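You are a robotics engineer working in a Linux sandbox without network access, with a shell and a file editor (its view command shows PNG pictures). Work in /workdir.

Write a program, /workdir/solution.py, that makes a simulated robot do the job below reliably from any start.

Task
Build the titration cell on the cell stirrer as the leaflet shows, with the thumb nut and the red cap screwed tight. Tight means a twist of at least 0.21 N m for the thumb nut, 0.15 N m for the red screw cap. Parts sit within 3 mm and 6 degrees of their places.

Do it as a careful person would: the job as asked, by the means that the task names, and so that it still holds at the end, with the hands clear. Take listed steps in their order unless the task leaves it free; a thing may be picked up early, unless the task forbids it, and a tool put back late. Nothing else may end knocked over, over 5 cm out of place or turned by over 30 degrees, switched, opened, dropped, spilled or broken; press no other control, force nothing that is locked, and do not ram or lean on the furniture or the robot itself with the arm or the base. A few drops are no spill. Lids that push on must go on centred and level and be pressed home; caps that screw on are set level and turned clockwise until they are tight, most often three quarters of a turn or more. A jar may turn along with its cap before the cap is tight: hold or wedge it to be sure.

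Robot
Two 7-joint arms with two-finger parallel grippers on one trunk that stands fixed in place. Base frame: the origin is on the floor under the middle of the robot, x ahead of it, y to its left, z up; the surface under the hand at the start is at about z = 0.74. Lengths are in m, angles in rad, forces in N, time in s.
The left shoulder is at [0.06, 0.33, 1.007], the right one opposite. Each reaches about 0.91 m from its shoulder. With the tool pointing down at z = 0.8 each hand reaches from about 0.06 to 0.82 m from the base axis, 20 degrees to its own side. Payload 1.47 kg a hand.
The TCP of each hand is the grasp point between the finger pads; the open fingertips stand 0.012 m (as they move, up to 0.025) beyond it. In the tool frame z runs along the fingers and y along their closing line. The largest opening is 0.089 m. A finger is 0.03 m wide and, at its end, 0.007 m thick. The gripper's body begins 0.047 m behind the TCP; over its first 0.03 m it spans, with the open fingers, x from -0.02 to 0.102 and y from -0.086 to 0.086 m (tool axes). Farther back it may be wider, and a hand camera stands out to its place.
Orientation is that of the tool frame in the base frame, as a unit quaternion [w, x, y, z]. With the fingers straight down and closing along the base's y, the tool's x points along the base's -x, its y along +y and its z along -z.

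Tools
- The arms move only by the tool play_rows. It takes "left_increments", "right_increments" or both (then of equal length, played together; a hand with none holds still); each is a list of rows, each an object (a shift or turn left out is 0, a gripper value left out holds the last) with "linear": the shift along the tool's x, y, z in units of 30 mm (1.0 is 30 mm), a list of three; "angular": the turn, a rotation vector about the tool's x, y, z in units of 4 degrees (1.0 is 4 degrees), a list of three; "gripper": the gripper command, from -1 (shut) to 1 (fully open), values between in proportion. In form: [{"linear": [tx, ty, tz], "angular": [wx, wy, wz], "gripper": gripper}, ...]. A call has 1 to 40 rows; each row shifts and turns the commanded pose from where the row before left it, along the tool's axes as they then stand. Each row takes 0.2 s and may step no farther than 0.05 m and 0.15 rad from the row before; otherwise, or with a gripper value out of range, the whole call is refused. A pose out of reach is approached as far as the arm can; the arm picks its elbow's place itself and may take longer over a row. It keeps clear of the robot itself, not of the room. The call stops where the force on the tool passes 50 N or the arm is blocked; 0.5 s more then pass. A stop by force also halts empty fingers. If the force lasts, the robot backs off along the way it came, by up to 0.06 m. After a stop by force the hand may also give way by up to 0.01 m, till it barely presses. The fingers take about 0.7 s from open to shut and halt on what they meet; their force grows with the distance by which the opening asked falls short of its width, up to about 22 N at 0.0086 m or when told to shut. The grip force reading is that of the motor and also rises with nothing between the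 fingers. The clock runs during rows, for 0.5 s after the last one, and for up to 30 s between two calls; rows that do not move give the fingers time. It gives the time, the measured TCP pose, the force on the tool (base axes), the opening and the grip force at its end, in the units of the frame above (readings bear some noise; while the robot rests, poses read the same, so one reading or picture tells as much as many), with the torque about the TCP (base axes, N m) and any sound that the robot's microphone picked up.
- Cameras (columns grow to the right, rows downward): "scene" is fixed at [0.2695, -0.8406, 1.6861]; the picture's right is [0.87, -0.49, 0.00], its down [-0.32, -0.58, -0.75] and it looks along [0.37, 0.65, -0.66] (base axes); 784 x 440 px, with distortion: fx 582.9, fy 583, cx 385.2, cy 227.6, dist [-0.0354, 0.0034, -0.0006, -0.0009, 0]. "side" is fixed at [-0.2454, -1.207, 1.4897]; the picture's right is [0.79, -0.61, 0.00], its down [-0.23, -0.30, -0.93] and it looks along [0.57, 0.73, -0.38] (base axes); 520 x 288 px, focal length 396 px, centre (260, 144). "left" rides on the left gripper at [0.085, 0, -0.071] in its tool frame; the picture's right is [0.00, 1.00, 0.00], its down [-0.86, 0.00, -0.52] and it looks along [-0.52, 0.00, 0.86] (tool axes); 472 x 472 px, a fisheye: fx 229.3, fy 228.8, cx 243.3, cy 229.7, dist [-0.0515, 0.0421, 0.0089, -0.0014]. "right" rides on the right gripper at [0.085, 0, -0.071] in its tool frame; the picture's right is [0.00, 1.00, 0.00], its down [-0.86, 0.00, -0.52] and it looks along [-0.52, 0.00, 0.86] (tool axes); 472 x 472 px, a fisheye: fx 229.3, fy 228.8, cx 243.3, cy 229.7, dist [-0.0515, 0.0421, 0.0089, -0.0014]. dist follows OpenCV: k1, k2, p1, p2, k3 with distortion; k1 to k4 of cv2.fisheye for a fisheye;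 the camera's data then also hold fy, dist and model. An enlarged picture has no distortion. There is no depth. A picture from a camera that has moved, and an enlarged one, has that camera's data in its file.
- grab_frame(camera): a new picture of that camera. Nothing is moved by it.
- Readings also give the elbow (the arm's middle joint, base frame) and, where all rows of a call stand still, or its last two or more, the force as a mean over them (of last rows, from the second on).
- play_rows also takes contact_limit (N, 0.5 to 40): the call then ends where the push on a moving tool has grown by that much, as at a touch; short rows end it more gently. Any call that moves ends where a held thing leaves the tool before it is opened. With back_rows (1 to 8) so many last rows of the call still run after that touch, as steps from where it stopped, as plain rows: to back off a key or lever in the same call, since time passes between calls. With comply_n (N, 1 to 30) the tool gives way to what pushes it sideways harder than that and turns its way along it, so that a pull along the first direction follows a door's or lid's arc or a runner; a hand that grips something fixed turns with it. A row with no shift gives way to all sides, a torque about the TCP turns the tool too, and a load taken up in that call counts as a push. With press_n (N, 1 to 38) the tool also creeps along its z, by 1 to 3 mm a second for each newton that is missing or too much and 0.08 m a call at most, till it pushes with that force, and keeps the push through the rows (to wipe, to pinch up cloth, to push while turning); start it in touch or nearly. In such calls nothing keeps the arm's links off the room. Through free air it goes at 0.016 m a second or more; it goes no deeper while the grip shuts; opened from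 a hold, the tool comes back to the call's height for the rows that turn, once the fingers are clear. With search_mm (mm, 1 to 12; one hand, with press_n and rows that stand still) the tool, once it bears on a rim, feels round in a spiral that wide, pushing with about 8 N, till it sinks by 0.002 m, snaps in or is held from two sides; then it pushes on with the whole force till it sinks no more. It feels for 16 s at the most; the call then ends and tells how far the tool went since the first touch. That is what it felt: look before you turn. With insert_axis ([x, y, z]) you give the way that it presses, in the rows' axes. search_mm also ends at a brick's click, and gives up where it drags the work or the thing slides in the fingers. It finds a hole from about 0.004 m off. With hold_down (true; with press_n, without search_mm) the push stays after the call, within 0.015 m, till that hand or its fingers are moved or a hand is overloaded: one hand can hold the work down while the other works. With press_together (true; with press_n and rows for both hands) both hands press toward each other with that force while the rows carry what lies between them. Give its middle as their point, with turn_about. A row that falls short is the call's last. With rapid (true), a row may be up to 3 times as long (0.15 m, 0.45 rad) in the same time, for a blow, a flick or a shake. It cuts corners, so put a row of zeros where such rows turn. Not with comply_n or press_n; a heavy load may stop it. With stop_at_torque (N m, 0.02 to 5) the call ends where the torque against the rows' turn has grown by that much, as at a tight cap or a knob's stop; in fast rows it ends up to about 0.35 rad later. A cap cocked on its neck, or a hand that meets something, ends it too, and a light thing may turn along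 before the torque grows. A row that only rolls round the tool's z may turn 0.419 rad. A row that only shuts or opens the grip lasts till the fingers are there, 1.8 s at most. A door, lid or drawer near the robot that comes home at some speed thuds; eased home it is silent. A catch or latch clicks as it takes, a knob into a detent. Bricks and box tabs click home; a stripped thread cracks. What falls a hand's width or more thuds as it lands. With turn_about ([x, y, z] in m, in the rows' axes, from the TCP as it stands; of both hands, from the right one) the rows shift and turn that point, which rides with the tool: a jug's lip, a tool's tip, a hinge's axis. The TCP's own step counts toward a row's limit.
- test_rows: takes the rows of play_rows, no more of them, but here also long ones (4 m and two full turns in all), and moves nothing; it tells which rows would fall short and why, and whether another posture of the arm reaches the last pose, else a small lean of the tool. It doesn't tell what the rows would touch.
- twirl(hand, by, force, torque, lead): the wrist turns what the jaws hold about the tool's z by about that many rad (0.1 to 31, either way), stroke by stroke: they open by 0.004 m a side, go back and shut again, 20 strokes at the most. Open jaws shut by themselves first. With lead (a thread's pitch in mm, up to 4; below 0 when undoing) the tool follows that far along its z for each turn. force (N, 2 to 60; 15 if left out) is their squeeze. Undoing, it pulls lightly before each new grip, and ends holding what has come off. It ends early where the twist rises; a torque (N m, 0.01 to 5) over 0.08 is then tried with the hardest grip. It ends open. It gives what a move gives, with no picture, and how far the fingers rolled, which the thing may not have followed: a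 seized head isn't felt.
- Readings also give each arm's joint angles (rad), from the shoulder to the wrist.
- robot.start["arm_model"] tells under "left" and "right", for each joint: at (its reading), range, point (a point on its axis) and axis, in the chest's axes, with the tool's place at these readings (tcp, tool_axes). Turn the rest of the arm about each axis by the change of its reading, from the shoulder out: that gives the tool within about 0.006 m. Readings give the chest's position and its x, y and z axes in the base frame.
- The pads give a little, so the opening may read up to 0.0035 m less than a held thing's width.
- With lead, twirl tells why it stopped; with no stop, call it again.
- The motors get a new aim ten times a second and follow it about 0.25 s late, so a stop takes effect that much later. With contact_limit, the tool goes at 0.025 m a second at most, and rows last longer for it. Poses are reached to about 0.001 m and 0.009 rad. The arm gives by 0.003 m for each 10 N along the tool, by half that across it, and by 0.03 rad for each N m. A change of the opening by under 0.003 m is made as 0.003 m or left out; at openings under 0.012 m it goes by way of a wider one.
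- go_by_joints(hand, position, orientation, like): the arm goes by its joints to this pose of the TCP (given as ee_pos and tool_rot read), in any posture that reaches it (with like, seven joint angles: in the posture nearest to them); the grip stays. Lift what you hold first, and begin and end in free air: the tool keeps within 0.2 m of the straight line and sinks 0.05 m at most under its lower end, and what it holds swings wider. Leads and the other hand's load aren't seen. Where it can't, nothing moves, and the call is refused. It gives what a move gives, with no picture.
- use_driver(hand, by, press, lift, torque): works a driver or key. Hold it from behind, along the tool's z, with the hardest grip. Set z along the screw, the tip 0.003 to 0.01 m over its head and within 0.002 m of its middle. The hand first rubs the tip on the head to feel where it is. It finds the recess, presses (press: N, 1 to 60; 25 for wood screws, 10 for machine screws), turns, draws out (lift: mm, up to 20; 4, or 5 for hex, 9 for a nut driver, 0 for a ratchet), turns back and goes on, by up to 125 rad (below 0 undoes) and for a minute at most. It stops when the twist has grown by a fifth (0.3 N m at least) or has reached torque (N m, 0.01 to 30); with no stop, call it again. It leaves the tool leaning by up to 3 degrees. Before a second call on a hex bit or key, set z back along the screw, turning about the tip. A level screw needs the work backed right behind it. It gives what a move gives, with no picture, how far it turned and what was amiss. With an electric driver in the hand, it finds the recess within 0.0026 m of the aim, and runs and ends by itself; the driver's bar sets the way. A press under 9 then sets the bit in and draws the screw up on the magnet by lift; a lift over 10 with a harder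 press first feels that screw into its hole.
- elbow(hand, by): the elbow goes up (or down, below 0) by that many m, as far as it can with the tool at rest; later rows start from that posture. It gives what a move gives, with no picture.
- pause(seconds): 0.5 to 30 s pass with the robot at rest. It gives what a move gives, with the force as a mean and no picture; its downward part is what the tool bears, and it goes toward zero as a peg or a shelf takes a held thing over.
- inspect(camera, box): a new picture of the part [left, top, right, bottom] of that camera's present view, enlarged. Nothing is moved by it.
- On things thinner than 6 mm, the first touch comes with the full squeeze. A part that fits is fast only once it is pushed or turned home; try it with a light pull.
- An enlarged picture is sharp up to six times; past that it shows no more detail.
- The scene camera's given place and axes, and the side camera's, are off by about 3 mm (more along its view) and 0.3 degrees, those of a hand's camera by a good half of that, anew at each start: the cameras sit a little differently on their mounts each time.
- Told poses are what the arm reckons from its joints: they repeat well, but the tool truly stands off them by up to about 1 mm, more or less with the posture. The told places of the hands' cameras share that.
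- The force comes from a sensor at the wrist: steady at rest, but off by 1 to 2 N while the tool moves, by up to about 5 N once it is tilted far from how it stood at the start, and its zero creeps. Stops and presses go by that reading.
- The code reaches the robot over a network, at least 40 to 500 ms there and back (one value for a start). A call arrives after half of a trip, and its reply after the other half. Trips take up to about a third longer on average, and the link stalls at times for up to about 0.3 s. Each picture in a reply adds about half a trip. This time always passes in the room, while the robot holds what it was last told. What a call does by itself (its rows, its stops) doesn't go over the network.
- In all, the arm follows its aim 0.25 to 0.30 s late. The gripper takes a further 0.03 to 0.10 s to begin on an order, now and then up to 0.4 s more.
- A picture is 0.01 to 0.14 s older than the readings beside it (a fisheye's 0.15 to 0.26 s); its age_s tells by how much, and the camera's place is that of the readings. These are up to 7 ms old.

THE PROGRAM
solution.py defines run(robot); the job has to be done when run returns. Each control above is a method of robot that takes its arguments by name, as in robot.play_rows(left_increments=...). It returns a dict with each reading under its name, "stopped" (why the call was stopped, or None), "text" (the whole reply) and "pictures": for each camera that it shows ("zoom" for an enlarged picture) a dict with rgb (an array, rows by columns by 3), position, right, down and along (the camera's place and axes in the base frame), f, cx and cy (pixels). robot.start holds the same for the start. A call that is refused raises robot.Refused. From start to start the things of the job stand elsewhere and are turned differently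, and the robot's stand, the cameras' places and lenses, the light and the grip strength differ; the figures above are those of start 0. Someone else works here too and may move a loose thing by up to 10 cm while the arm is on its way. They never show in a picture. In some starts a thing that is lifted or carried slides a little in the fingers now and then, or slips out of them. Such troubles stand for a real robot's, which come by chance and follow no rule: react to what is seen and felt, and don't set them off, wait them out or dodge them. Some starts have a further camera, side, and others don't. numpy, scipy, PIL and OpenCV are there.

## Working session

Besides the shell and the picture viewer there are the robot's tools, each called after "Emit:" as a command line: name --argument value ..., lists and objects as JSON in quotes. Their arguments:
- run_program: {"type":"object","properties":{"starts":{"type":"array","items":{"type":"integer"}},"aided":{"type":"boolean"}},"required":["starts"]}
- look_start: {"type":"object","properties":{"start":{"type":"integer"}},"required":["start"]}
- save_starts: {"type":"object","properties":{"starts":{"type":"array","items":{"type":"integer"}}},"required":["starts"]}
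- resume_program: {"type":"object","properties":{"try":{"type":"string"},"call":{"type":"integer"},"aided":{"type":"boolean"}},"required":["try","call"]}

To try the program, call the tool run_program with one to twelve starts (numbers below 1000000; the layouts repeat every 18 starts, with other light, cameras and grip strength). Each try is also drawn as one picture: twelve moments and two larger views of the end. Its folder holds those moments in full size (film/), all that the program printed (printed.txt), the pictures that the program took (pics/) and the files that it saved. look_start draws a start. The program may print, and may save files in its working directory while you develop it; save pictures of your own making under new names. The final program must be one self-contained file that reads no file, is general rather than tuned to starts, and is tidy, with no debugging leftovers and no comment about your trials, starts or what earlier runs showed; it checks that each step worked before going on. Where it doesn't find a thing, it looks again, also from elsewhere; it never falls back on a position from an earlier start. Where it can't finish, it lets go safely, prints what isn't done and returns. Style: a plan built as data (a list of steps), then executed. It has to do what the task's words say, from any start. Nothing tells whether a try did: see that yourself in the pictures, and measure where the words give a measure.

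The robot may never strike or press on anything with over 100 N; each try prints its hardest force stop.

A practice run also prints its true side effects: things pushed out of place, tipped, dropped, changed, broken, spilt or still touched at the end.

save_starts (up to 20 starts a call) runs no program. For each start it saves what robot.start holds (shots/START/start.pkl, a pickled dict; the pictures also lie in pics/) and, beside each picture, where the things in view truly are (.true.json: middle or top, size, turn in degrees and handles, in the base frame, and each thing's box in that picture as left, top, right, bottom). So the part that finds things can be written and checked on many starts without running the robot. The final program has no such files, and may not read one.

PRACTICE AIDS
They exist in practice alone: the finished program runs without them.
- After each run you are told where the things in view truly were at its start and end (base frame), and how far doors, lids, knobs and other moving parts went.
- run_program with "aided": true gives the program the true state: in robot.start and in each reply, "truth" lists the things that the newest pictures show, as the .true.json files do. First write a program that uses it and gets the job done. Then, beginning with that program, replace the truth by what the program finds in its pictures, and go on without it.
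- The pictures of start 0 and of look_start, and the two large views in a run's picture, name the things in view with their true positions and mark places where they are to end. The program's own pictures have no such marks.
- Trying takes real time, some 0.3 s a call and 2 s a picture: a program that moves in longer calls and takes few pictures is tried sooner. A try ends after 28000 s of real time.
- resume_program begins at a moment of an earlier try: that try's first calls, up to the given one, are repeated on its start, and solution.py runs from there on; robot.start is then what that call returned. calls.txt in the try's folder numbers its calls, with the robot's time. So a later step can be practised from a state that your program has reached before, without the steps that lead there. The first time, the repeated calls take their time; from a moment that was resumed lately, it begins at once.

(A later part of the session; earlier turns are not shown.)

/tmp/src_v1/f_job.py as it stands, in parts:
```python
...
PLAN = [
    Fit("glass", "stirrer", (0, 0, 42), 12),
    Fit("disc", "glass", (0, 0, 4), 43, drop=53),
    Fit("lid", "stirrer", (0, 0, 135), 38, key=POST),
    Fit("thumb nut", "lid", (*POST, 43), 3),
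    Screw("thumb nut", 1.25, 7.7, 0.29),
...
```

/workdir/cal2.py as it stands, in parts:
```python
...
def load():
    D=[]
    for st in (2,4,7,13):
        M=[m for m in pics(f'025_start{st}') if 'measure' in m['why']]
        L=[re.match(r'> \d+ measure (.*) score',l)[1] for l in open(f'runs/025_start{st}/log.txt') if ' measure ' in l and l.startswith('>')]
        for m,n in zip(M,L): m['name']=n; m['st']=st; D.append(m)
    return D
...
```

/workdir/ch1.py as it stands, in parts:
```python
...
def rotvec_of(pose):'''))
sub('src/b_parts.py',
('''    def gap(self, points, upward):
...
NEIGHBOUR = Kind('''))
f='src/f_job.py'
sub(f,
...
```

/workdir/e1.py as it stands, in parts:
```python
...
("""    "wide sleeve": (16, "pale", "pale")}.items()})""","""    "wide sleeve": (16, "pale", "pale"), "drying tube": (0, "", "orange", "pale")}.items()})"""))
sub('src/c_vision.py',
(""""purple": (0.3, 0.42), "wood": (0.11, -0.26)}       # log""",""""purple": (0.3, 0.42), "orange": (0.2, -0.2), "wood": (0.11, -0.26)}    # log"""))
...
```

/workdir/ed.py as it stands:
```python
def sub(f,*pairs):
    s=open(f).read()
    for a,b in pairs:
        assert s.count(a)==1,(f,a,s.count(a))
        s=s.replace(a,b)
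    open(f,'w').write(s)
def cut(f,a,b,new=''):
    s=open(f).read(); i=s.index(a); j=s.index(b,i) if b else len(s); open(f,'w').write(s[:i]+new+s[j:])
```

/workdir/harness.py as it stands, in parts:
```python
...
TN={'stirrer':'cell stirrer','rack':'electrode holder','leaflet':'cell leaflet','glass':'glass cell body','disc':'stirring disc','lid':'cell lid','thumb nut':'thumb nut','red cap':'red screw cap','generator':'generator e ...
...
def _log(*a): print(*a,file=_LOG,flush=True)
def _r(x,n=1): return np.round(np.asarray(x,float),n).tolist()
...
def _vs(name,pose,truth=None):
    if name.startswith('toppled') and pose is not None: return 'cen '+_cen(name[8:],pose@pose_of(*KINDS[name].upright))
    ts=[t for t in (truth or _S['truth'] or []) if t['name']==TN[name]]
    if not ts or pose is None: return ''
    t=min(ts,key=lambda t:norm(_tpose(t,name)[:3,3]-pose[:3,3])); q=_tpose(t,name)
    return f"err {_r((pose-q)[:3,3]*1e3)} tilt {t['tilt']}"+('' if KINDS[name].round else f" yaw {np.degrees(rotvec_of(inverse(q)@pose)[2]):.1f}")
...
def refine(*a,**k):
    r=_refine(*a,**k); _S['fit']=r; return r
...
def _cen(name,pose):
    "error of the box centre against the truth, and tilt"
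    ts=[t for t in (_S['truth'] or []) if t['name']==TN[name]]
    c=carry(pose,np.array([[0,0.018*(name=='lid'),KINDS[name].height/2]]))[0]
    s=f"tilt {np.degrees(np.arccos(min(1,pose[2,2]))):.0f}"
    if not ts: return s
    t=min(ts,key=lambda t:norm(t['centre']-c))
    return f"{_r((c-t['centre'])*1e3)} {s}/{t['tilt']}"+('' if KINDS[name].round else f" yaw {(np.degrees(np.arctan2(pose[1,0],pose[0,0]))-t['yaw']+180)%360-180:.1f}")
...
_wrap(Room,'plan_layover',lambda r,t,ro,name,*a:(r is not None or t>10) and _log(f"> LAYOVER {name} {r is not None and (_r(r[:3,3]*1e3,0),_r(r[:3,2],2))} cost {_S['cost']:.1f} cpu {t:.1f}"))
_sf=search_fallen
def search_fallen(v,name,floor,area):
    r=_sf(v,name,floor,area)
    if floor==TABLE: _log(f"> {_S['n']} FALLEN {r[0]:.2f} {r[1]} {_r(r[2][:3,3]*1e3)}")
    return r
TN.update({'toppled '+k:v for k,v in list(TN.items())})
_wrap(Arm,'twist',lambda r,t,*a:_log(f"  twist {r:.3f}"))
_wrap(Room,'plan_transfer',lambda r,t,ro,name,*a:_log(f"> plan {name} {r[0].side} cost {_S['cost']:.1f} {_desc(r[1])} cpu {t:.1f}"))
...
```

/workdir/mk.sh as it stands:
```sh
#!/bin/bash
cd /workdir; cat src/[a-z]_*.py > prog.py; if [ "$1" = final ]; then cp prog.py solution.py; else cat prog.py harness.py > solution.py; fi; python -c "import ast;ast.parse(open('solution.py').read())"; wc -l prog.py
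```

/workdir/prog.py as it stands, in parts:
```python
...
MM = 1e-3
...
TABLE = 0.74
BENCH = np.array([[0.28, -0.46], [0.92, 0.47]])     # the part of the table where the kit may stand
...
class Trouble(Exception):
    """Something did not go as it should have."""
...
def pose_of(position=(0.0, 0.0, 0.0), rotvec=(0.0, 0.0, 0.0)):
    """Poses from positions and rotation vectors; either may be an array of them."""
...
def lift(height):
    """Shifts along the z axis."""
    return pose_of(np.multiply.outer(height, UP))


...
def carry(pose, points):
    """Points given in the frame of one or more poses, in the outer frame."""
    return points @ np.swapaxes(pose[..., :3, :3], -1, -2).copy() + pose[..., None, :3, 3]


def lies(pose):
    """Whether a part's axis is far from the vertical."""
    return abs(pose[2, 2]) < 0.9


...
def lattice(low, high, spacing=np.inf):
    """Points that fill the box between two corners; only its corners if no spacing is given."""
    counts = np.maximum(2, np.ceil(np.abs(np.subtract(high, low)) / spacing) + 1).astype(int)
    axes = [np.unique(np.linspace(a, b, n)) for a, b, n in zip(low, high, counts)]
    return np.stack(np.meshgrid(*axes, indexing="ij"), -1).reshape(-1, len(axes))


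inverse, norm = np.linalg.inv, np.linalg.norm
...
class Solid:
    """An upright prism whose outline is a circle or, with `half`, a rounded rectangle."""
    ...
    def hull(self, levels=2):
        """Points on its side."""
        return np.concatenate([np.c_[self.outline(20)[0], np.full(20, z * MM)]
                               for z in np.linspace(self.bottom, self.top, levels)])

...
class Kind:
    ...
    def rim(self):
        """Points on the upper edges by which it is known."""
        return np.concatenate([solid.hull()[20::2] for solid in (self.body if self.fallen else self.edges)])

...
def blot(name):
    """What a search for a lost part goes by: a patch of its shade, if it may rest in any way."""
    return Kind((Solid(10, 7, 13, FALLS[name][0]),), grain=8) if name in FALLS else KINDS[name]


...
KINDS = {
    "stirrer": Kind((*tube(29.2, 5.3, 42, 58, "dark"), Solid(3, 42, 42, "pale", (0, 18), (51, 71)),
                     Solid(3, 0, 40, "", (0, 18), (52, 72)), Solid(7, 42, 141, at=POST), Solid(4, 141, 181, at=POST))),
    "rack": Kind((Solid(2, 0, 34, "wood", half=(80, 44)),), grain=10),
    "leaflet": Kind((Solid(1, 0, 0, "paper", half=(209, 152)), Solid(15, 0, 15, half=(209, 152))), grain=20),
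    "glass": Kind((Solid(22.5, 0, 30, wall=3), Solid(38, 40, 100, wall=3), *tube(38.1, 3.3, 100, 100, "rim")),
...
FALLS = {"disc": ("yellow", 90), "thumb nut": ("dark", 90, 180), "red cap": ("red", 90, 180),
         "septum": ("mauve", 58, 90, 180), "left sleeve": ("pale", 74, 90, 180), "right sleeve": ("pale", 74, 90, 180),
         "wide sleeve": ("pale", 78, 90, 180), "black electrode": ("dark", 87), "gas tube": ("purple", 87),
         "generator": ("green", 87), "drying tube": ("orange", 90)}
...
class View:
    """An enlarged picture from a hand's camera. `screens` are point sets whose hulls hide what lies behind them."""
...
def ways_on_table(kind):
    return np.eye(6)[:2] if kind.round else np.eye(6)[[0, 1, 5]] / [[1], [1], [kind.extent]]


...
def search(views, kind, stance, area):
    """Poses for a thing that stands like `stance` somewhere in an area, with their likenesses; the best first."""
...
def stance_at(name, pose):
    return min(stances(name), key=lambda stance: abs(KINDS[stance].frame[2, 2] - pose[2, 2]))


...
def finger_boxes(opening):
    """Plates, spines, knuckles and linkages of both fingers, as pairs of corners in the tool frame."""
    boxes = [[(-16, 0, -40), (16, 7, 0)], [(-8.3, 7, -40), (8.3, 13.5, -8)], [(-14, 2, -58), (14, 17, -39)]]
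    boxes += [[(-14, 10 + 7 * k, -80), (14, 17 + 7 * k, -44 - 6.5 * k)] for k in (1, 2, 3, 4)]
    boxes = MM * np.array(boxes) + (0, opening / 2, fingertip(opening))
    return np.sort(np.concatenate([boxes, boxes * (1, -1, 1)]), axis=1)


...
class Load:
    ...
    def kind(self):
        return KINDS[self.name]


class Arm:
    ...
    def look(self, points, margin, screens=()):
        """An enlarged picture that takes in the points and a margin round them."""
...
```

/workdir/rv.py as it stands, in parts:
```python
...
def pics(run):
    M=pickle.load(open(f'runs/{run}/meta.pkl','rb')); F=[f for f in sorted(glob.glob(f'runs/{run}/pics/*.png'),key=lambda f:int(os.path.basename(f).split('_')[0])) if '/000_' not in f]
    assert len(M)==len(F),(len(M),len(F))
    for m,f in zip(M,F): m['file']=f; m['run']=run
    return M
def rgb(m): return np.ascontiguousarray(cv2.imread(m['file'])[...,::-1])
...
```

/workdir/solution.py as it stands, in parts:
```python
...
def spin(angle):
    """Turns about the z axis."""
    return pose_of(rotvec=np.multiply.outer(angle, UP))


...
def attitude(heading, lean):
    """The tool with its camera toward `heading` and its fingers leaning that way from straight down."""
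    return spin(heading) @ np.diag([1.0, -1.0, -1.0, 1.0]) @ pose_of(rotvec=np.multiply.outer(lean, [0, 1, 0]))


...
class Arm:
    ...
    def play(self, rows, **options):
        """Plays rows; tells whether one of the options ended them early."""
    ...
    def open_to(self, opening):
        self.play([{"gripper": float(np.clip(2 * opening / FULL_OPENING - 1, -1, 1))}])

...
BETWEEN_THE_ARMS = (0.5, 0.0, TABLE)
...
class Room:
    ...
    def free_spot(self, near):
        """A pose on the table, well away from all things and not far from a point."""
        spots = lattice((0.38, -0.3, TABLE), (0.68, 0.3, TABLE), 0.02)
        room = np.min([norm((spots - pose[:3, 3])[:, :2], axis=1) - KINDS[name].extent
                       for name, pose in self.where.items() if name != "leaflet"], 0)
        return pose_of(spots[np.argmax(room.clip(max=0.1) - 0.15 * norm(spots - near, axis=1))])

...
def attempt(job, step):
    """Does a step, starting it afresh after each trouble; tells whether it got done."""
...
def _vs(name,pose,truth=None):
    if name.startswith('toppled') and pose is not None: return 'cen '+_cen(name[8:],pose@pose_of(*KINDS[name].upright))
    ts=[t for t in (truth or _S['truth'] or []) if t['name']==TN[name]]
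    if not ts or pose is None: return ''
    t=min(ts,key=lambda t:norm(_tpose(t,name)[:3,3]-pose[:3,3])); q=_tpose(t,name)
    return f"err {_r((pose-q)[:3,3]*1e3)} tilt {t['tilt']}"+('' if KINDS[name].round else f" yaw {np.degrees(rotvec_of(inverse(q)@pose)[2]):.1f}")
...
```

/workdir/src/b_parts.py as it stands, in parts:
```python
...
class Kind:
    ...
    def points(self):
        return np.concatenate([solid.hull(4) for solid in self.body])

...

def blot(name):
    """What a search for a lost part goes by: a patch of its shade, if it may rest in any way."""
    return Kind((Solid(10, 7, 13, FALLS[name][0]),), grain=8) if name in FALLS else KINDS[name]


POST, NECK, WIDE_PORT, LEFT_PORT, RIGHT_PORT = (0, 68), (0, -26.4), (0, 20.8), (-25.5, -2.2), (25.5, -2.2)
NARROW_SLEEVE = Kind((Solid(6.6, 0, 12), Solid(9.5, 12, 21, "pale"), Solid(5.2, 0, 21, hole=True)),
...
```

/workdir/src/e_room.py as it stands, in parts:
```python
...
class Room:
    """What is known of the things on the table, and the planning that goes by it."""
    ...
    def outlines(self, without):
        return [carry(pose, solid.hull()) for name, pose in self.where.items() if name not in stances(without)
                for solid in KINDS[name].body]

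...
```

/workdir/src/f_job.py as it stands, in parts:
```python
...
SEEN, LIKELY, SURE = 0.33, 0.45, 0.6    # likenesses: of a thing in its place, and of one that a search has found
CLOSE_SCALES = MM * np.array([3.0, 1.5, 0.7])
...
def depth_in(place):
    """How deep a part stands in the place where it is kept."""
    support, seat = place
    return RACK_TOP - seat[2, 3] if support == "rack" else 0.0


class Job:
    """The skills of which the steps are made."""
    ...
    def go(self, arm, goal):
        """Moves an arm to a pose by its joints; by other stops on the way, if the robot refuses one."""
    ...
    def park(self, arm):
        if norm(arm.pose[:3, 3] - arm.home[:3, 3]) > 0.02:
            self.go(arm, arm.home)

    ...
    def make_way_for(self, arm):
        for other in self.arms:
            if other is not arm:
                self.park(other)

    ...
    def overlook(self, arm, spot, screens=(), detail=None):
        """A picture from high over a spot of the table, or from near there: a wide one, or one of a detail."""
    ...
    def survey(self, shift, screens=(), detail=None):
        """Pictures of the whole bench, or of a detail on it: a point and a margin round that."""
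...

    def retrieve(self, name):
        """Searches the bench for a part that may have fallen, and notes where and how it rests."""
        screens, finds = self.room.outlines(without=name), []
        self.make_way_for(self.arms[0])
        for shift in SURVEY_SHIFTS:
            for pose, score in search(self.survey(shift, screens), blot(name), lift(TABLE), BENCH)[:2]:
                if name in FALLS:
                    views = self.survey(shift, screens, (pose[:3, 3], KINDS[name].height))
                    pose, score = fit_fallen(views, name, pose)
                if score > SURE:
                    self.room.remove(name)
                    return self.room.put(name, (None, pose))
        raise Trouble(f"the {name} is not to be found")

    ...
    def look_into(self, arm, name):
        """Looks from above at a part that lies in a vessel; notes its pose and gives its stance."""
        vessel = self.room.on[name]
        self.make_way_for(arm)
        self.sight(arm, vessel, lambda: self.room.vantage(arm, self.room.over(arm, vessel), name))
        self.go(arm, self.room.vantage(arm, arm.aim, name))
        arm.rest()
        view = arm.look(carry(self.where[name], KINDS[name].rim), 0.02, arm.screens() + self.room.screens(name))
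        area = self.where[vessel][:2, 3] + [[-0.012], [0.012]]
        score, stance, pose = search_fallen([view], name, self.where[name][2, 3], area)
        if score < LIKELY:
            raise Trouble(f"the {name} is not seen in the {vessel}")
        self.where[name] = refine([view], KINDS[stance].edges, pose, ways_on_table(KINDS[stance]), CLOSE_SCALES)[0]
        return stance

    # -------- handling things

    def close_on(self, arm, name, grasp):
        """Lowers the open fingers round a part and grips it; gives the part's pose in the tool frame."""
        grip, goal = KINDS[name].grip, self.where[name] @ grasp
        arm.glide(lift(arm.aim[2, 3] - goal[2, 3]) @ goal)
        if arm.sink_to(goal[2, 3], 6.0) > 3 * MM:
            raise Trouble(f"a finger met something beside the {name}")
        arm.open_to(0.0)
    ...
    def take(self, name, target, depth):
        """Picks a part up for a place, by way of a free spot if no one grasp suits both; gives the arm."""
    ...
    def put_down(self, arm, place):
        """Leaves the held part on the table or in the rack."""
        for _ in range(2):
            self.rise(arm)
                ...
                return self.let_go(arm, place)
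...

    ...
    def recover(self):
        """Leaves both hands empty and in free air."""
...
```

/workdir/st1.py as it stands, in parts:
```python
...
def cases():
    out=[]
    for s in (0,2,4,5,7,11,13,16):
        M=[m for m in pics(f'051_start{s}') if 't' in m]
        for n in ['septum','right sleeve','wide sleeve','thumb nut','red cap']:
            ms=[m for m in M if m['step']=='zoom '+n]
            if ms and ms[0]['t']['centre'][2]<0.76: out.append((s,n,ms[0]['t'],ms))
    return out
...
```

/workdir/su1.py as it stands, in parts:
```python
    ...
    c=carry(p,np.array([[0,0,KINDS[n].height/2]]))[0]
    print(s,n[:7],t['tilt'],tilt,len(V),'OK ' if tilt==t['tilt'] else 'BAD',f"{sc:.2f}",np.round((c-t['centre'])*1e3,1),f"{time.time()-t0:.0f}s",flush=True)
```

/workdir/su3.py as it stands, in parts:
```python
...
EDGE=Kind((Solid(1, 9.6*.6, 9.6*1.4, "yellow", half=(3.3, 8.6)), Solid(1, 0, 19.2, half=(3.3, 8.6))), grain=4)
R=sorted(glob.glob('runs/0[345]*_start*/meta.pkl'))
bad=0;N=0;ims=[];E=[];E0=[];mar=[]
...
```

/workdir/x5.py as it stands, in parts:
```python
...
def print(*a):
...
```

```bash
cd /workdir && python - <<'E'
from ed import *
cut('src/f_job.py','''        view = arm.look(carry(self.where[name], KINDS[name].rim), 0.02,''','''    # -------- handling''','''        rims = [carry(self.where[vessel], edge.hull()[20:]) for edge in KINDS[vessel].edges]
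        screens = [np.concatenate([rim[[k - 1, k]] for rim in rims]) for k in range(20)]
        views = [arm.look(carry(self.where[name], kind.rim), 0.02, screens + arm.screens() + self.room.screens(name))]
        area = self.where[vessel][:2, 3] + [[-0.012], [0.012]]
        flat, score = search(views, kind, lift(self.where[name][2, 3]), area)[0]
        if score < SEEN:
            raise Trouble(f"the {name} is not seen in the {vessel}")
        pose, _ = fit_fallen(views, name, flat)
        if not lies(pose):
            pose, _ = refine(views, kind.edges, flat, ways_on_table(kind), CLOSE_SCALES)
        stance = stance_at(name, pose)
        self.where[name] = pose @ inverse(KINDS[stance].frame)
        return stance

''')
sub('src/f_job.py',('''        vessel = self.room.on[name]
        self.make_way_for(arm)
''','''        kind, vessel = KINDS[name], self.room.on[name]
        self.make_way_for(arm)
'''),('screens, finds = self.room.outlines(without=name), []','screens = self.room.outlines(without=name)'))
sub('harness.py',('''    if name.startswith('toppled') and pose is not None: return 'cen '+_cen(name[8:],pose@pose_of(*KINDS[name].upright))''','''    if ' at ' in name and pose is not None: return 'cen '+_cen(name.partition(' at ')[0],pose@KINDS[name].frame)'''),
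('''_sf=search_fallen
def search_fallen(v,name,floor,area):
    r=_sf(v,name,floor,area)
    if floor==TABLE: _log(f"> {_S['n']} FALLEN {r[0]:.2f} {r[1]} {_r(r[2][:3,3]*1e3)}")
    return r
TN.update({'toppled '+k:v for k,v in list(TN.items())})
''','''_ff=fit_fallen
def fit_fallen(v,name,near):
    r=_ff(v,name,near)
    if near[2,3]<TABLE+0.01: _log(f"> {_S['n']} FALLEN {name} views {len(v)} near {_r(near[:2,3]*1e3,0)} {r[1]:.2f}",_cen(name,r[0]))
    return r
'''))
E
./mk.sh; cat > su5.py <<'E'
"blot search on wide views with dropped parts"
from rv import *
def run(rn,groups):
  for name,ms,others,t in groups:
    ro=Room([]); ro.where.update({k:v for k,v in ms[0]['where'].items() if k in KINDS})
    extra=[np.array(o['centre'])+lattice((-.015,-.015,-.01),(.015,.015,.012)) for o in others]
    V=[]
    for m in ms:
        T=m['tool']; sc=[carry(T,lattice(b.min(0)-MM,b.max(0)+MM)) for b in [*finger_boxes(m['width']),PALM]]
        V.append(View(dict(m,rgb=rgb(m)),T@m['mount'],sc+ro.outlines(name)+extra,m['white']))
    t0=time.time(); F=search(V,blot(name),lift(TABLE),BENCH)
    print(rn,name[:8],t['tilt'],len(V),' '.join(f"{s:.2f}@{norm(p[:2,3]-t['centre'][:2])*1e3:.0f}" for p,s in F[:4]),f"{time.time()-t0:.0f}s",flush=True)
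if sys.argv[1]=='a':
  for s in (0,2,4,5,7,11,13,16):
    M=pics(f'051_start{s}'); Z=[m for m in M if 't' in m]; T={m['step'][5:]:m['t'] for m in Z}
    first=min(m['n'] for m in Z); ms=[m for m in M if 'survey' in m['why'] and m['n']<first][-6:]
    run(s,[(n,ms,[o for k,o in T.items() if k!=n],t) for n,t in T.items() if t['centre'][2]<0.76])
else:
  for f in sorted(glob.glob('runs/0[345]*_start*/meta.pkl')):
    rn=f.split('/')[1]
    try: M=pics(rn)
    except Exception: continue
    ms=[m for m in M if 'retrieve' in m.get('why',[])]; G=[]
    for i in range(0,len(ms)-5,6):
        g=ms[i:i+6]; name=g[0]['step'].replace('drop ','').replace('fit the ','')
        if name not in TN: continue
        ts=[t for m in g for t in m['truth'] or [] if t['name']==TN[name] and t['centre'][2]<0.76]
        if ts: G.append((name,g,[],ts[0]))
    run(rn,G)
E
python su5.py a > su5a.txt & python su5.py b > su5b.txt; wait; cat su5a.txt su5b.txt
```

```text
1614 prog.py
0 right sl 74 6 0.78@3 0.51@447 0.51@535 0.50@433 0s
0 thumb nu 0 6 0.92@5 0.47@161 0.43@364 0.41@328 0s
0 red cap 0 6 0.72@4 0.01@85 0.01@493 0.00@355 0s
0 septum 180 6 0.73@1 0.22@204 0.18@187 0.17@347 0s
0 wide sle 0 6 0.51@403 0.51@206 0.50@408 0.49@192 0s
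2 right sl 0 6 0.56@145 0.52@376 0.51@233 0.51@173 0s
2 thumb nu 0 6 0.91@7 0.52@406 0.52@222 0.46@259 0s
2 red cap 0 6 0.76@3 0.01@306 0.00@275 0.00@326 0s
2 septum 90 6 0.64@3 0.34@240 0.28@130 0.27@224 0s
4 septum 58 6 0.71@1 0.29@458 0.19@296 0.18@287 0s
4 wide sle 0 6 0.35@423 0.31@240 0.31@280 0.29@225 0s
4 right sl 0 6 0.35@373 0.31@197 0.31@176 0.29@125 0s
4 thumb nu 90 6 1.06@1 0.66@388 0.60@325 0.47@123 0s
4 red cap 0 6 0.81@1 0.01@378 0.00@476 0.00@448 0s
5 wide sle 0 6 0.60@470 0.57@478 0.43@352 0.41@431 0s
5 right sl 180 6 0.60@452 0.57@459 0.43@350 0.41@416 0s
5 thumb nu 180 6 1.01@6 0.58@298 0.55@192 0.49@300 0s
5 red cap 0 6 0.83@1 0.00@512 0.00@339 0.00@545 0s
5 septum 58 6 0.71@3 0.25@303 0.24@271 0.24@263 0s
7 wide sle 0 6 0.44@316 0.41@390 0.33@355 0.30@308 0s
7 thumb nu 0 6 0.92@6 0.68@229 0.56@183 0.54@216 0s
7 red cap 0 6 0.78@2 0.01@434 0.00@574 0.00@644 0s
7 right sl 0 6 0.44@305 0.41@403 0.33@263 0.30@335 0s
7 septum 58 6 0.66@1 0.27@340 0.20@461 0.18@298 0s
11 septum 90 6 0.66@1 0.23@61 0.21@432 0.16@374 0s
11 wide sle 0 6 0.37@348 0.36@341 0.35@503 0.35@470 0s
11 thumb nu 0 6 0.95@8 0.53@112 0.49@498 0.49@364 0s
11 red cap 0 6 0.80@3 0.01@540 0.01@458 0.00@528 0s
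11 right sl 90 6 1.12@0 0.36@180 0.35@401 0.35@371 0s
13 right sl 0 6 0.48@305 0.47@348 0.32@218 0.29@232 0s
13 thumb nu 90 6 1.06@2 0.64@169 0.64@197 0.47@177 0s
13 red cap 0 6 0.75@5 0.01@235 0.00@190 0.00@140 0s
13 septum 58 6 0.53@1 0.38@471 0.22@276 0.16@405 0s
16 right sl 0 6 0.78@108 0.77@600 0.70@584 0.60@524 0s
16 thumb nu 0 6 0.93@647 0.93@8 0.70@277 0.61@248 0s
16 red cap 0 6 0.79@3 0.01@354 0.01@460 0.01@207 0s
036_start2 gas tube 87 6 0.98@27 0.03@112 0.02@102 0.02@141 0s
036_start2 black el 87 6 1.04@21 0.83@187 0.56@171 0.55@167 0s
036_start4 gas tube 87 6 1.11@27 0.02@116 0.02@192 0.02@102 0s
036_start4 black el 87 6 0.86@210 0.86@210 0.82@22 0.64@116 0s
036_start4 black el 87 6 0.89@211 0.88@210 0.81@22 0.64@116 0s
036_start4 black el 87 6 0.88@210 0.88@211 0.81@21 0.65@116 0s
036_start4 thumb nu 0 6 0.91@5 0.80@307 0.67@179 0.57@425 0s
036_start4 left sle 74 6 1.16@396 0.72@4 0.51@371 0.49@268 0s
036_start7 gas tube 87 6 1.08@26 0.02@154 0.01@332 0.01@686 0s
036_start7 generato 87 6 0.79@36 0.02@16 0.02@308 0.01@257 0s
036_start7 black el 87 6 0.95@22 0.76@320 0.65@172 0.62@308 0s
036_start7 thumb nu 0 6 0.94@5 0.66@194 0.54@353 0.53@195 0s
036_start7 left sle 0 6 0.44@238 0.42@325 0.39@550 0.34@178 0s
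037_start4 thumb nu 90 6 1.12@2 0.66@223 0.64@221 0.59@170 0s
043_start13 left sle 0 6 0.55@155 0.53@214 0.49@602 0.44@633 0s
043_start2 left sle 0 6 0.57@267 0.52@167 0.51@115 0.48@138 0s
043_start4 drying t 90 6 0.91@5 0.47@187 0.28@174 0.27@159 0s
043_start4 left sle 0 6 0.44@155 0.42@214 0.34@328 0.34@394 0s
043_start4 wide sle 0 6 0.45@53 0.40@122 0.35@35 0.34@339 0s
043_start7 drying t 90 6 0.76@5 0.53@412 0.19@350 0.18@288 0s
043_start7 left sle 0 6 0.42@533 0.40@245 0.40@332 0.39@591 0s
043_start7 wide sle 74 6 0.98@4 0.43@310 0.40@382 0.34@352 0s
```

```bash
cd /workdir && cat > su6.py <<'E'
from rv import *
G=[]
def add(rn,name,ms,others,t):
    ro=Room([]); ro.where.update({k:v for k,v in ms[0]['where'].items() if k in KINDS})
    extra=[np.array(o['centre'])+lattice((-.015,-.015,-.01),(.015,.015,.012)) for o in others]; V=[]
    for m in ms:
        T=m['tool']; sc=[carry(T,lattice(b.min(0)-MM,b.max(0)+MM)) for b in [*finger_boxes(m['width']),PALM]]
        V.append(View(dict(m,rgb=rgb(m)),T@m['mount'],sc+ro.outlines(name)+extra,m['white']))
    G.append((rn,name,V,t))
for s in (0,2,4,5,7,11,13,16):
    M=pics(f'051_start{s}'); Z=[m for m in M if 't' in m]; T={m['step'][5:]:m['t'] for m in Z}
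    first=min(m['n'] for m in Z); ms=[m for m in M if 'survey' in m['why'] and m['n']<first][-6:]
    for n,t in T.items():
        if t['centre'][2]<0.76 and n!='red cap': add(s,n,ms,[o for k,o in T.items() if k!=n],t)
for f in sorted(glob.glob('runs/0[34][367]*_start*/meta.pkl')):
    rn=f.split('/')[1]
    try: M=pics(rn)
    except Exception: continue
    ms=[m for m in M if 'retrieve' in m.get('why',[])]; seen=set()
    for i in range(0,len(ms)-5,6):
        g=ms[i:i+6]; name=g[0]['step'].replace('drop ','').replace('fit the ','')
        if name not in TN or name in seen: continue
        seen.add(name); ts=[t for m in g for t in m['truth'] or [] if t['name']==TN[name] and t['centre'][2]<0.76]
        if ts: add(rn,name,g,[],ts[0])
def band(n): return max(KINDS[n].body,key=lambda s:s.radius).radius
VAR={'up':lambda n:KINDS[n],
 'b10':blot,
 'r w5 g5':lambda n:Kind((Solid(band(n),5,15,FALLS[n][0],wall=5),),grain=5),
 'r w5 g7':lambda n:Kind((Solid(band(n),5,15,FALLS[n][0],wall=5),),grain=7),
 'r w5 g7 3-9':lambda n:Kind((Solid(band(n),3,9,FALLS[n][0],wall=5),),grain=7),
 'r w6 g6 8-18':lambda n:Kind((Solid(band(n),8,18,FALLS[n][0],wall=6),),grain=6)}
print(list(VAR))
for rn,n,V,t in G:
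    row=[]
    for k,f in VAR.items():
        F=search(V,f(n),lift(TABLE),BENCH); tol=0.04 if KINDS[n].height>0.08 else 0.01
        hit=[i for i,(p,s) in enumerate(F) if norm(p[:2,3]-t['centre'][:2])<tol]
        other=max(s for i,(p,s) in enumerate(F) if i not in hit)
        row.append(f"{hit[0]}:{F[hit[0]][1]:.2f}/{other:.2f}" if hit else f"-:    /{other:.2f}")
    print(str(rn)[-3:].ljust(3),n[:7].ljust(7),str(t['tilt']).ljust(3),' '.join(row),flush=True)
E
python su6.py
```

```text
['up', 'b10', 'r w5 g5', 'r w5 g7', 'r w5 g7 3-9', 'r w6 g6 8-18']
0   right s 74  0:0.65/0.63 0:0.78/0.51 0:0.66/0.49 -:    /0.50 -:    /0.51 -:    /0.66
0   thumb n 0   0:1.11/0.31 0:0.92/0.47 0:1.14/0.36 0:1.16/0.39 0:1.13/0.39 0:1.14/0.37
0   septum  180 0:0.42/0.22 0:0.73/0.22 0:0.63/0.22 0:0.64/0.20 0:0.73/0.21 0:0.57/0.23
0   wide sl 0   0:1.17/0.61 -:    /0.51 -:    /0.48 -:    /0.51 -:    /0.52 -:    /0.51
2   right s 0   0:0.91/0.75 -:    /0.56 -:    /0.74 -:    /0.72 -:    /0.62 -:    /0.73
2   thumb n 0   0:1.06/0.34 0:0.91/0.52 0:1.10/0.39 0:1.10/0.42 0:1.08/0.45 0:1.07/0.44
2   septum  90  0:0.40/0.30 0:0.64/0.34 0:0.55/0.28 0:0.55/0.31 0:0.61/0.33 0:0.54/0.32
4   septum  58  0:0.38/0.23 0:0.71/0.29 0:0.59/0.32 0:0.62/0.29 0:0.71/0.33 0:0.51/0.30
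4   wide sl 0   0:1.13/0.38 -:    /0.35 -:    /0.36 -:    /0.33 -:    /0.35 -:    /0.32
4   right s 0   0:1.00/0.42 -:    /0.35 -:    /0.39 -:    /0.36 -:    /0.34 -:    /0.40
4   thumb n 90  0:0.84/0.43 0:1.06/0.66 0:0.97/0.49 0:1.00/0.54 0:1.05/0.56 0:1.01/0.52
5   wide sl 0   0:1.13/0.37 -:    /0.60 -:    /0.45 -:    /0.49 -:    /0.49 -:    /0.49
5   right s 180 -:    /0.38 -:    /0.60 -:    /0.48 -:    /0.50 -:    /0.51 -:    /0.51
5   thumb n 180 0:1.11/0.43 0:1.01/0.58 0:1.17/0.49 0:1.18/0.52 0:1.21/0.51 0:1.10/0.53
5   septum  58  0:0.46/0.22 0:0.71/0.25 0:0.63/0.21 0:0.62/0.22 0:0.63/0.20 0:0.61/0.23
7   wide sl 0   0:1.12/0.40 -:    /0.44 -:    /0.37 -:    /0.38 -:    /0.40 -:    /0.41
7   thumb n 0   0:1.08/0.51 0:0.92/0.68 0:1.09/0.57 0:1.13/0.60 0:1.13/0.61 0:1.02/0.58
7   right s 0   0:0.93/0.41 -:    /0.44 -:    /0.43 -:    /0.42 -:    /0.42 -:    /0.46
7   septum  58  0:0.42/0.28 0:0.66/0.27 0:0.58/0.29 0:0.58/0.24 0:0.65/0.27 0:0.55/0.27
11  septum  90  0:0.42/0.19 0:0.66/0.23 0:0.57/0.22 0:0.60/0.32 0:0.63/0.26 0:0.58/0.30
11  wide sl 0   0:1.06/0.64 -:    /0.37 -:    /0.42 -:    /0.47 -:    /0.48 -:    /0.45
11  thumb n 0   0:1.11/0.28 0:0.95/0.53 0:1.14/0.37 0:1.16/0.41 0:1.13/0.40 0:1.13/0.38
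11  right s 90  0:0.88/0.59 0:1.12/0.36 0:0.94/0.54 0:0.90/0.47 0:0.81/0.39 0:1.03/0.53
13  right s 0   0:1.15/0.67 -:    /0.48 -:    /0.46 -:    /0.49 -:    /0.47 -:    /0.51
13  thumb n 90  0:0.91/0.48 0:1.06/0.64 0:1.03/0.57 0:1.06/0.55 0:1.06/0.61 0:1.09/0.58
13  septum  58  -:    /0.38 0:0.53/0.38 -:    /0.40 0:0.45/0.39 -:    /0.38 0:0.42/0.41
16  right s 0   0:0.89/0.74 -:    /0.78 -:    /0.77 -:    /0.74 -:    /0.69 -:    /0.76
16  thumb n 0   0:1.09/0.47 1:0.93/0.93 0:1.12/0.55 0:1.14/0.58 0:1.13/0.59 0:1.10/0.57Traceback (most recent call last):
  File "/workdir/su6.py", line 38, in <module>
    other=max(s for i,(p,s) in enumerate(F) if i not in hit)
ValueError: max() iterable argument is empty
```

```bash
cd /workdir && python - <<'E'
from ed import *
cut('src/b_parts.py','def blot(','POST, NECK','')
sub('src/c_vision.py',('''def fit_fallen(''','''def suspects(views, name):
    """Where the bench shows a part, or a patch of its shade if it may have toppled; the likeliest first."""
    kinds = [KINDS[name]] + [Kind((Solid(10, 7, 13, shade),), grain=8) for shade in FALLS.get(name, ())[:1]]
    finds = [find for kind in kinds for find in search(views, kind, lift(TABLE), BENCH)[:2]]
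    return sorted(finds, key=lambda pair: -pair[1])


def fit_fallen('''))
sub('src/f_job.py',('search(self.survey(shift, screens), blot(name), lift(TABLE), BENCH)[:2]','suspects(self.survey(shift, screens), name)'))
E
./mk.sh; cat > x11.py <<'E'

def _exp(robot):
    job=Job(robot); room=job.room; seed=int(robot.start['right_ee_pos'][0]*1e5); rng=np.random.default_rng(seed)
    for st in PLAN[:3]: attempt(job,st)
    names=['gas tube','generator','black electrode','thumb nut','left sleeve','septum','drying tube','disc','wide sleeve']
    for name in rng.permutation(names)[:5]:
      try:
        _S['step']='drop '+name; _log('== drop',name,_S['n'])
        arm=job.take(name,(None,lift(0.1)@job.where[name]),0.0); origin=arm.load.origin
        S=lattice((0.42,-0.2),(0.66,0.25),0.02)
        d=np.min([norm(S-p[:2,3],axis=1)-KINDS[n].extent for n,p in job.where.items() if n!='leaflet'],0)
        spot=S[np.argmax(d.clip(max=0.07)+rng.random(len(S))*0.01-0.05*norm(S-arm.pose[:2,3],axis=1))]
        h=rng.uniform(0.10,0.2); heading=np.arctan2(*(spot-arm.kinematics.points[0,:2])[::-1])
        tool=attitude(heading,np.arcsin(arm.aim[2,0])); foot=(tool@arm.load.in_hand)[:3,3]
        v=spin(rng.uniform(0,6.3))[:3,0]*rng.uniform(0.012,0.028)
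        job.go(arm,pose_of(np.r_[spot,TABLE+h]-foot-2.5*v)@tool)
        load,arm.load=arm.load,None
        row={'linear':(v@arm.aim[:3,:3]/0.03).tolist()}
        arm.play([row,dict(row,gripper=0.2),row,row]); arm.aim=arm.pose; arm.open_to(0.0); arm.load=load
        for k in range(3):
            try:
                job.recover()
                if room.stance(name) and name in room.on: break
                if not room.stance(name): job.retrieve(name)
                if origin[0] is None and room.stance(name)==name: break
                target=origin if origin[0] else (None,room.free_spot(np.array(BETWEEN_THE_ARMS)))
                arm=job.take(name,target,depth_in(target)); job.put_down(arm,target)
                break
            except Trouble as e: _log('!! TROUBLE',e)
        job.recover(); job.make_way_for(arm); st=room.stance(name)
        if st: job.overlook(arm,job.where[st][:2,3]); _log('> END',st,room.on.get(name),_vs(st,job.where[st]))
        else: _log('> END',name,'lost')
      except Trouble as e: _log('> skip',name,e); job.recover()
    for arm in job.arms: job.park(arm)
_run=_exp
E
cat x11.py >> solution.py; python tp.py 0,5 2>&1 | tail -8
```

```text
1616 prog.py
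0 gl l15:1|di r0:3|ga r15:2|li l0h180:1|th r0:1|S r0/2.3|se r10:2|re l0:1|S l0/2.3|ri r5:2|le r15:3|wi r5:3|bl r25:2|ga r10:1|ge r20:3|dr r10:1
5 gl r0:0|di r0:2|ga r0:1|li l15h30:2|th r10:1|S r20/1.9|se r5:2|re r0:1|S r0/2.3|ri r0:2|le r0:2|wi r0:2|bl r5:1|ga r0:1|ge r10:2|dr r5:1
```

Emit:
run_program --starts '[2,4,7,13]' --aided true

```text
start 2: the program ran to its end; ended at 669 s after 444 calls; force stops 0; side effects: none; picture: runs/053_start2/film.png
truly, at the start (base frame, m): cell stirrer middle [0.597, 0.02, 0.831], turned -106.0 degrees; glass cell body middle [0.441, 0.115, 0.79], turned 175.0 degrees; stirring disc middle [0.523, -0.131, 0.745], turned -29.0 degrees; cell lid middle [0.661, 0.195, 0.76], turned -76.0 degrees; rubber septum middle [0.638, -0.289, 0.774], turned -77.0 degrees; wide joint sleeve middle [0.61, -0.172, 0.772], turned -77.0 degrees; narrow joint sleeve middle [0.619, -0.211, 0.772], turned -77.0 degrees; narrow joint sleeve middle [0.629, -0.25, 0.772], turned -77.0 degrees; generator electrode middle [0.678, -0.12, 0.785], turned 57.0 degrees; orange drying tube middle [0.67, -0.199, 0.793], turned -77.0 degrees; black indicator electrode middle [0.679, -0.238, 0.796], turned -77.0 degrees; gas inlet tube middle [0.688, -0.277, 0.794], turned -77.0 degrees; thumb nut middle [0.547, -0.188, 0.748], turned -61.0 degrees; red screw cap middle [0.382, -0.087, 0.751], turned -180.0 degrees; electrode holder middle [0.649, -0.225, 0.757], turned -77.0 degrees; turntable knob middle [0.5, -0.495, 0.748], turned 90.0 degrees
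truly, at the end (base frame, m): cell stirrer middle [0.597, 0.02, 0.831], turned -106.0 degrees; glass cell body middle [0.441, 0.115, 0.79], turned 175.0 degrees; stirring disc middle [0.417, -0.199, 0.745], turned -88.0 degrees; cell lid middle [0.661, 0.195, 0.76], turned -76.0 degrees; rubber septum middle [0.638, -0.289, 0.774], turned -77.0 degrees; wide joint sleeve middle [0.611, -0.172, 0.772], turned -41.0 degrees; narrow joint sleeve middle [0.619, -0.211, 0.772], turned 63.0 degrees; narrow joint sleeve middle [0.629, -0.25, 0.772], turned -77.0 degrees; generator electrode middle [0.475, 0.261, 0.785], turned -118.0 degrees; orange drying tube middle [0.67, -0.199, 0.793], turned -77.0 degrees; black indicator electrode middle [0.679, -0.238, 0.796], turned -77.0 degrees; gas inlet tube middle [0.688, -0.277, 0.794], turned -77.0 degrees; thumb nut middle [0.413, -0.092, 0.748], turned -133.0 degrees; red screw cap middle [0.382, -0.087, 0.751], turned -180.0 degrees

start 4: the program ran to its end; ended at 946 s after 573 calls; force stops 0; side effects: none; picture: runs/053_start4/film.png
truly, at the start (base frame, m): cell stirrer middle [0.386, -0.149, 0.831], turned 114.0 degrees; glass cell body middle [0.383, 0.099, 0.79], turned 38.0 degrees; stirring disc middle [0.608, 0.143, 0.745], turned 132.0 degrees; cell lid middle [0.469, 0.301, 0.76], turned -99.0 degrees; rubber septum middle [0.565, -0.304, 0.774], turned -99.0 degrees; wide joint sleeve middle [0.582, -0.185, 0.772], turned -99.0 degrees; narrow joint sleeve middle [0.576, -0.225, 0.772], turned -99.0 degrees; narrow joint sleeve middle [0.571, -0.265, 0.772], turned -99.0 degrees; generator electrode middle [0.678, -0.075, 0.785], turned 149.0 degrees; orange drying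 tube middle [0.628, -0.233, 0.793], turned -99.0 degrees; black indicator electrode middle [0.622, -0.272, 0.796], turned -99.0 degrees; gas inlet tube middle [0.616, -0.312, 0.794], turned -99.0 degrees; thumb nut middle [0.407, -0.036, 0.748], turned 164.0 degrees; red screw cap middle [0.605, 0.025, 0.751], turned -106.0 degrees; electrode holder middle [0.599, -0.249, 0.757], turned -99.0 degrees; turntable knob middle [0.5, -0.495, 0.748], turned 90.0 degrees
truly, at the end (base frame, m): cell stirrer middle [0.386, -0.149, 0.831], turned 114.0 degrees; glass cell body middle [0.383, 0.099, 0.79], turned 38.0 degrees; stirring disc middle [0.608, 0.143, 0.745], turned 132.0 degrees; cell lid middle [0.469, 0.301, 0.76], turned -99.0 degrees; rubber septum middle [0.539, 0.043, 0.747], turned 123.0 degrees; wide joint sleeve middle [0.582, -0.185, 0.772], turned -99.0 degrees; narrow joint sleeve middle [0.576, -0.225, 0.772], turned -99.0 degrees; narrow joint sleeve middle [0.571, -0.264, 0.772], turned -99.0 degrees; generator electrode middle [0.512, 0.141, 0.785], turned -15.0 degrees; orange drying tube middle [0.629, -0.232, 0.793], turned -97.0 degrees; black indicator electrode middle [0.622, -0.272, 0.796], turned -99.0 degrees; gas inlet tube middle [0.616, -0.312, 0.794], turned 44.0 degrees; thumb nut middle [0.603, -0.076, 0.748], turned -28.0 degrees; red screw cap middle [0.605, 0.025, 0.751], turned -106.0 degrees

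start 7: the program ran to its end; ended at 876 s after 541 calls; force stops 0; side effects: none; picture: runs/053_start7/film.png
truly, at the start (base frame, m): cell stirrer middle [0.609, -0.068, 0.831], turned -92.0 degrees; glass cell body middle [0.418, 0.094, 0.79], turned -56.0 degrees; stirring disc middle [0.639, 0.152, 0.745], turned -39.0 degrees; cell lid middle [0.75, 0.244, 0.76], turned -75.0 degrees; rubber septum middle [0.668, -0.28, 0.774], turned -114.0 degrees; wide joint sleeve middle [0.716, -0.17, 0.772], turned -114.0 degrees; narrow joint sleeve middle [0.7, -0.206, 0.772], turned -114.0 degrees; narrow joint sleeve middle [0.684, -0.243, 0.772], turned -114.0 degrees; generator electrode middle [0.588, -0.235, 0.785], turned -61.0 degrees; orange drying tube middle [0.748, -0.228, 0.793], turned -114.0 degrees; black indicator electrode middle [0.731, -0.264, 0.796], turned -114.0 degrees; gas inlet tube middle [0.715, -0.301, 0.794], turned -114.0 degrees; thumb nut middle [0.693, 0.059, 0.748], turned 168.0 degrees; red screw cap middle [0.476, -0.07, 0.751], turned 26.0 degrees; brass spacer middle [0.54, -0.605, 0.748], turned 90.0 degrees; brass spacer middle [0.54, -0.655, 0.748], turned 90.0 degrees
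truly, at the end (base frame, m): cell stirrer middle [0.609, -0.068, 0.831], turned -92.0 degrees; glass cell body middle [0.418, 0.094, 0.79], turned -56.0 degrees; stirring disc middle [0.57, 0.127, 0.745], turned -21.0 degrees; cell lid middle [0.75, 0.244, 0.76], turned -75.0 degrees; rubber septum middle [0.668, -0.279, 0.774], turned -114.0 degrees; wide joint sleeve middle [0.717, -0.169, 0.772], turned -152.0 degrees; narrow joint sleeve middle [0.7, -0.206, 0.772], turned -114.0 degrees; narrow joint sleeve middle [0.684, -0.243, 0.772], turned -114.0 degrees; generator electrode middle [0.443, -0.181, 0.785], turned -67.0 degrees; orange drying tube middle [0.748, -0.227, 0.793], turned -114.0 degrees; black indicator electrode middle [0.732, -0.264, 0.796], turned -155.0 degrees; gas inlet tube middle [0.715, -0.301, 0.794], turned -114.0 degrees; thumb nut middle [0.381, -0.14, 0.748], turned 84.0 degrees; red screw cap middle [0.476, -0.07, 0.751], turned 26.0 degrees

start 13: the program ran to its end; ended at 650 s after 391 calls; force stops 0; side effects: none; picture: runs/053_start13/film.png
truly, at the start (base frame, m): cell stirrer middle [0.502, -0.011, 0.831], turned -95.0 degrees; glass cell body middle [0.563, 0.33, 0.79], turned 27.0 degrees; stirring disc middle [0.463, 0.118, 0.745], turned -43.0 degrees; cell lid middle [0.782, 0.247, 0.76], turned -87.0 degrees; rubber septum middle [0.55, -0.292, 0.774], turned -100.0 degrees; wide joint sleeve middle [0.571, -0.174, 0.772], turned -100.0 degrees; narrow joint sleeve middle [0.564, -0.213, 0.772], turned -100.0 degrees; narrow joint sleeve middle [0.557, -0.253, 0.772], turned -100.0 degrees; generator electrode middle [0.572, -0.108, 0.785], turned 62.0 degrees; orange drying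 tube middle [0.615, -0.222, 0.793], turned -100.0 degrees; black indicator electrode middle [0.608, -0.261, 0.796], turned -100.0 degrees; gas inlet tube middle [0.602, -0.301, 0.794], turned -100.0 degrees; thumb nut middle [0.632, 0.233, 0.748], turned -134.0 degrees; red screw cap middle [0.585, 0.144, 0.751], turned -107.0 degrees; electrode holder middle [0.586, -0.237, 0.757], turned -100.0 degrees; cell leaflet middle [0.815, -0.074, 0.873], turned -95.0 degrees
truly, at the end (base frame, m): cell stirrer middle [0.502, -0.011, 0.831], turned -95.0 degrees; glass cell body middle [0.563, 0.33, 0.79], turned 27.0 degrees; stirring disc middle [0.533, 0.17, 0.745], turned -157.0 degrees; cell lid middle [0.782, 0.247, 0.76], turned -87.0 degrees; rubber septum middle [0.55, -0.292, 0.774], turned -100.0 degrees; wide joint sleeve middle [0.571, -0.173, 0.772], turned -100.0 degrees; narrow joint sleeve middle [0.64, -0.047, 0.75], turned 162.0 degrees; narrow joint sleeve middle [0.557, -0.252, 0.772], turned -100.0 degrees; generator electrode middle [0.572, -0.108, 0.785], turned 62.0 degrees; orange drying tube middle [0.615, -0.222, 0.793], turned -100.0 degrees; black indicator electrode middle [0.609, -0.261, 0.796], turned 180.0 degrees; gas inlet tube middle [0.437, -0.23, 0.747], turned -156.0 degrees; thumb nut middle [0.632, 0.233, 0.748], turned -134.0 degrees; red screw cap middle [0.585, 0.144, 0.751], turned -107.0 degrees
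```

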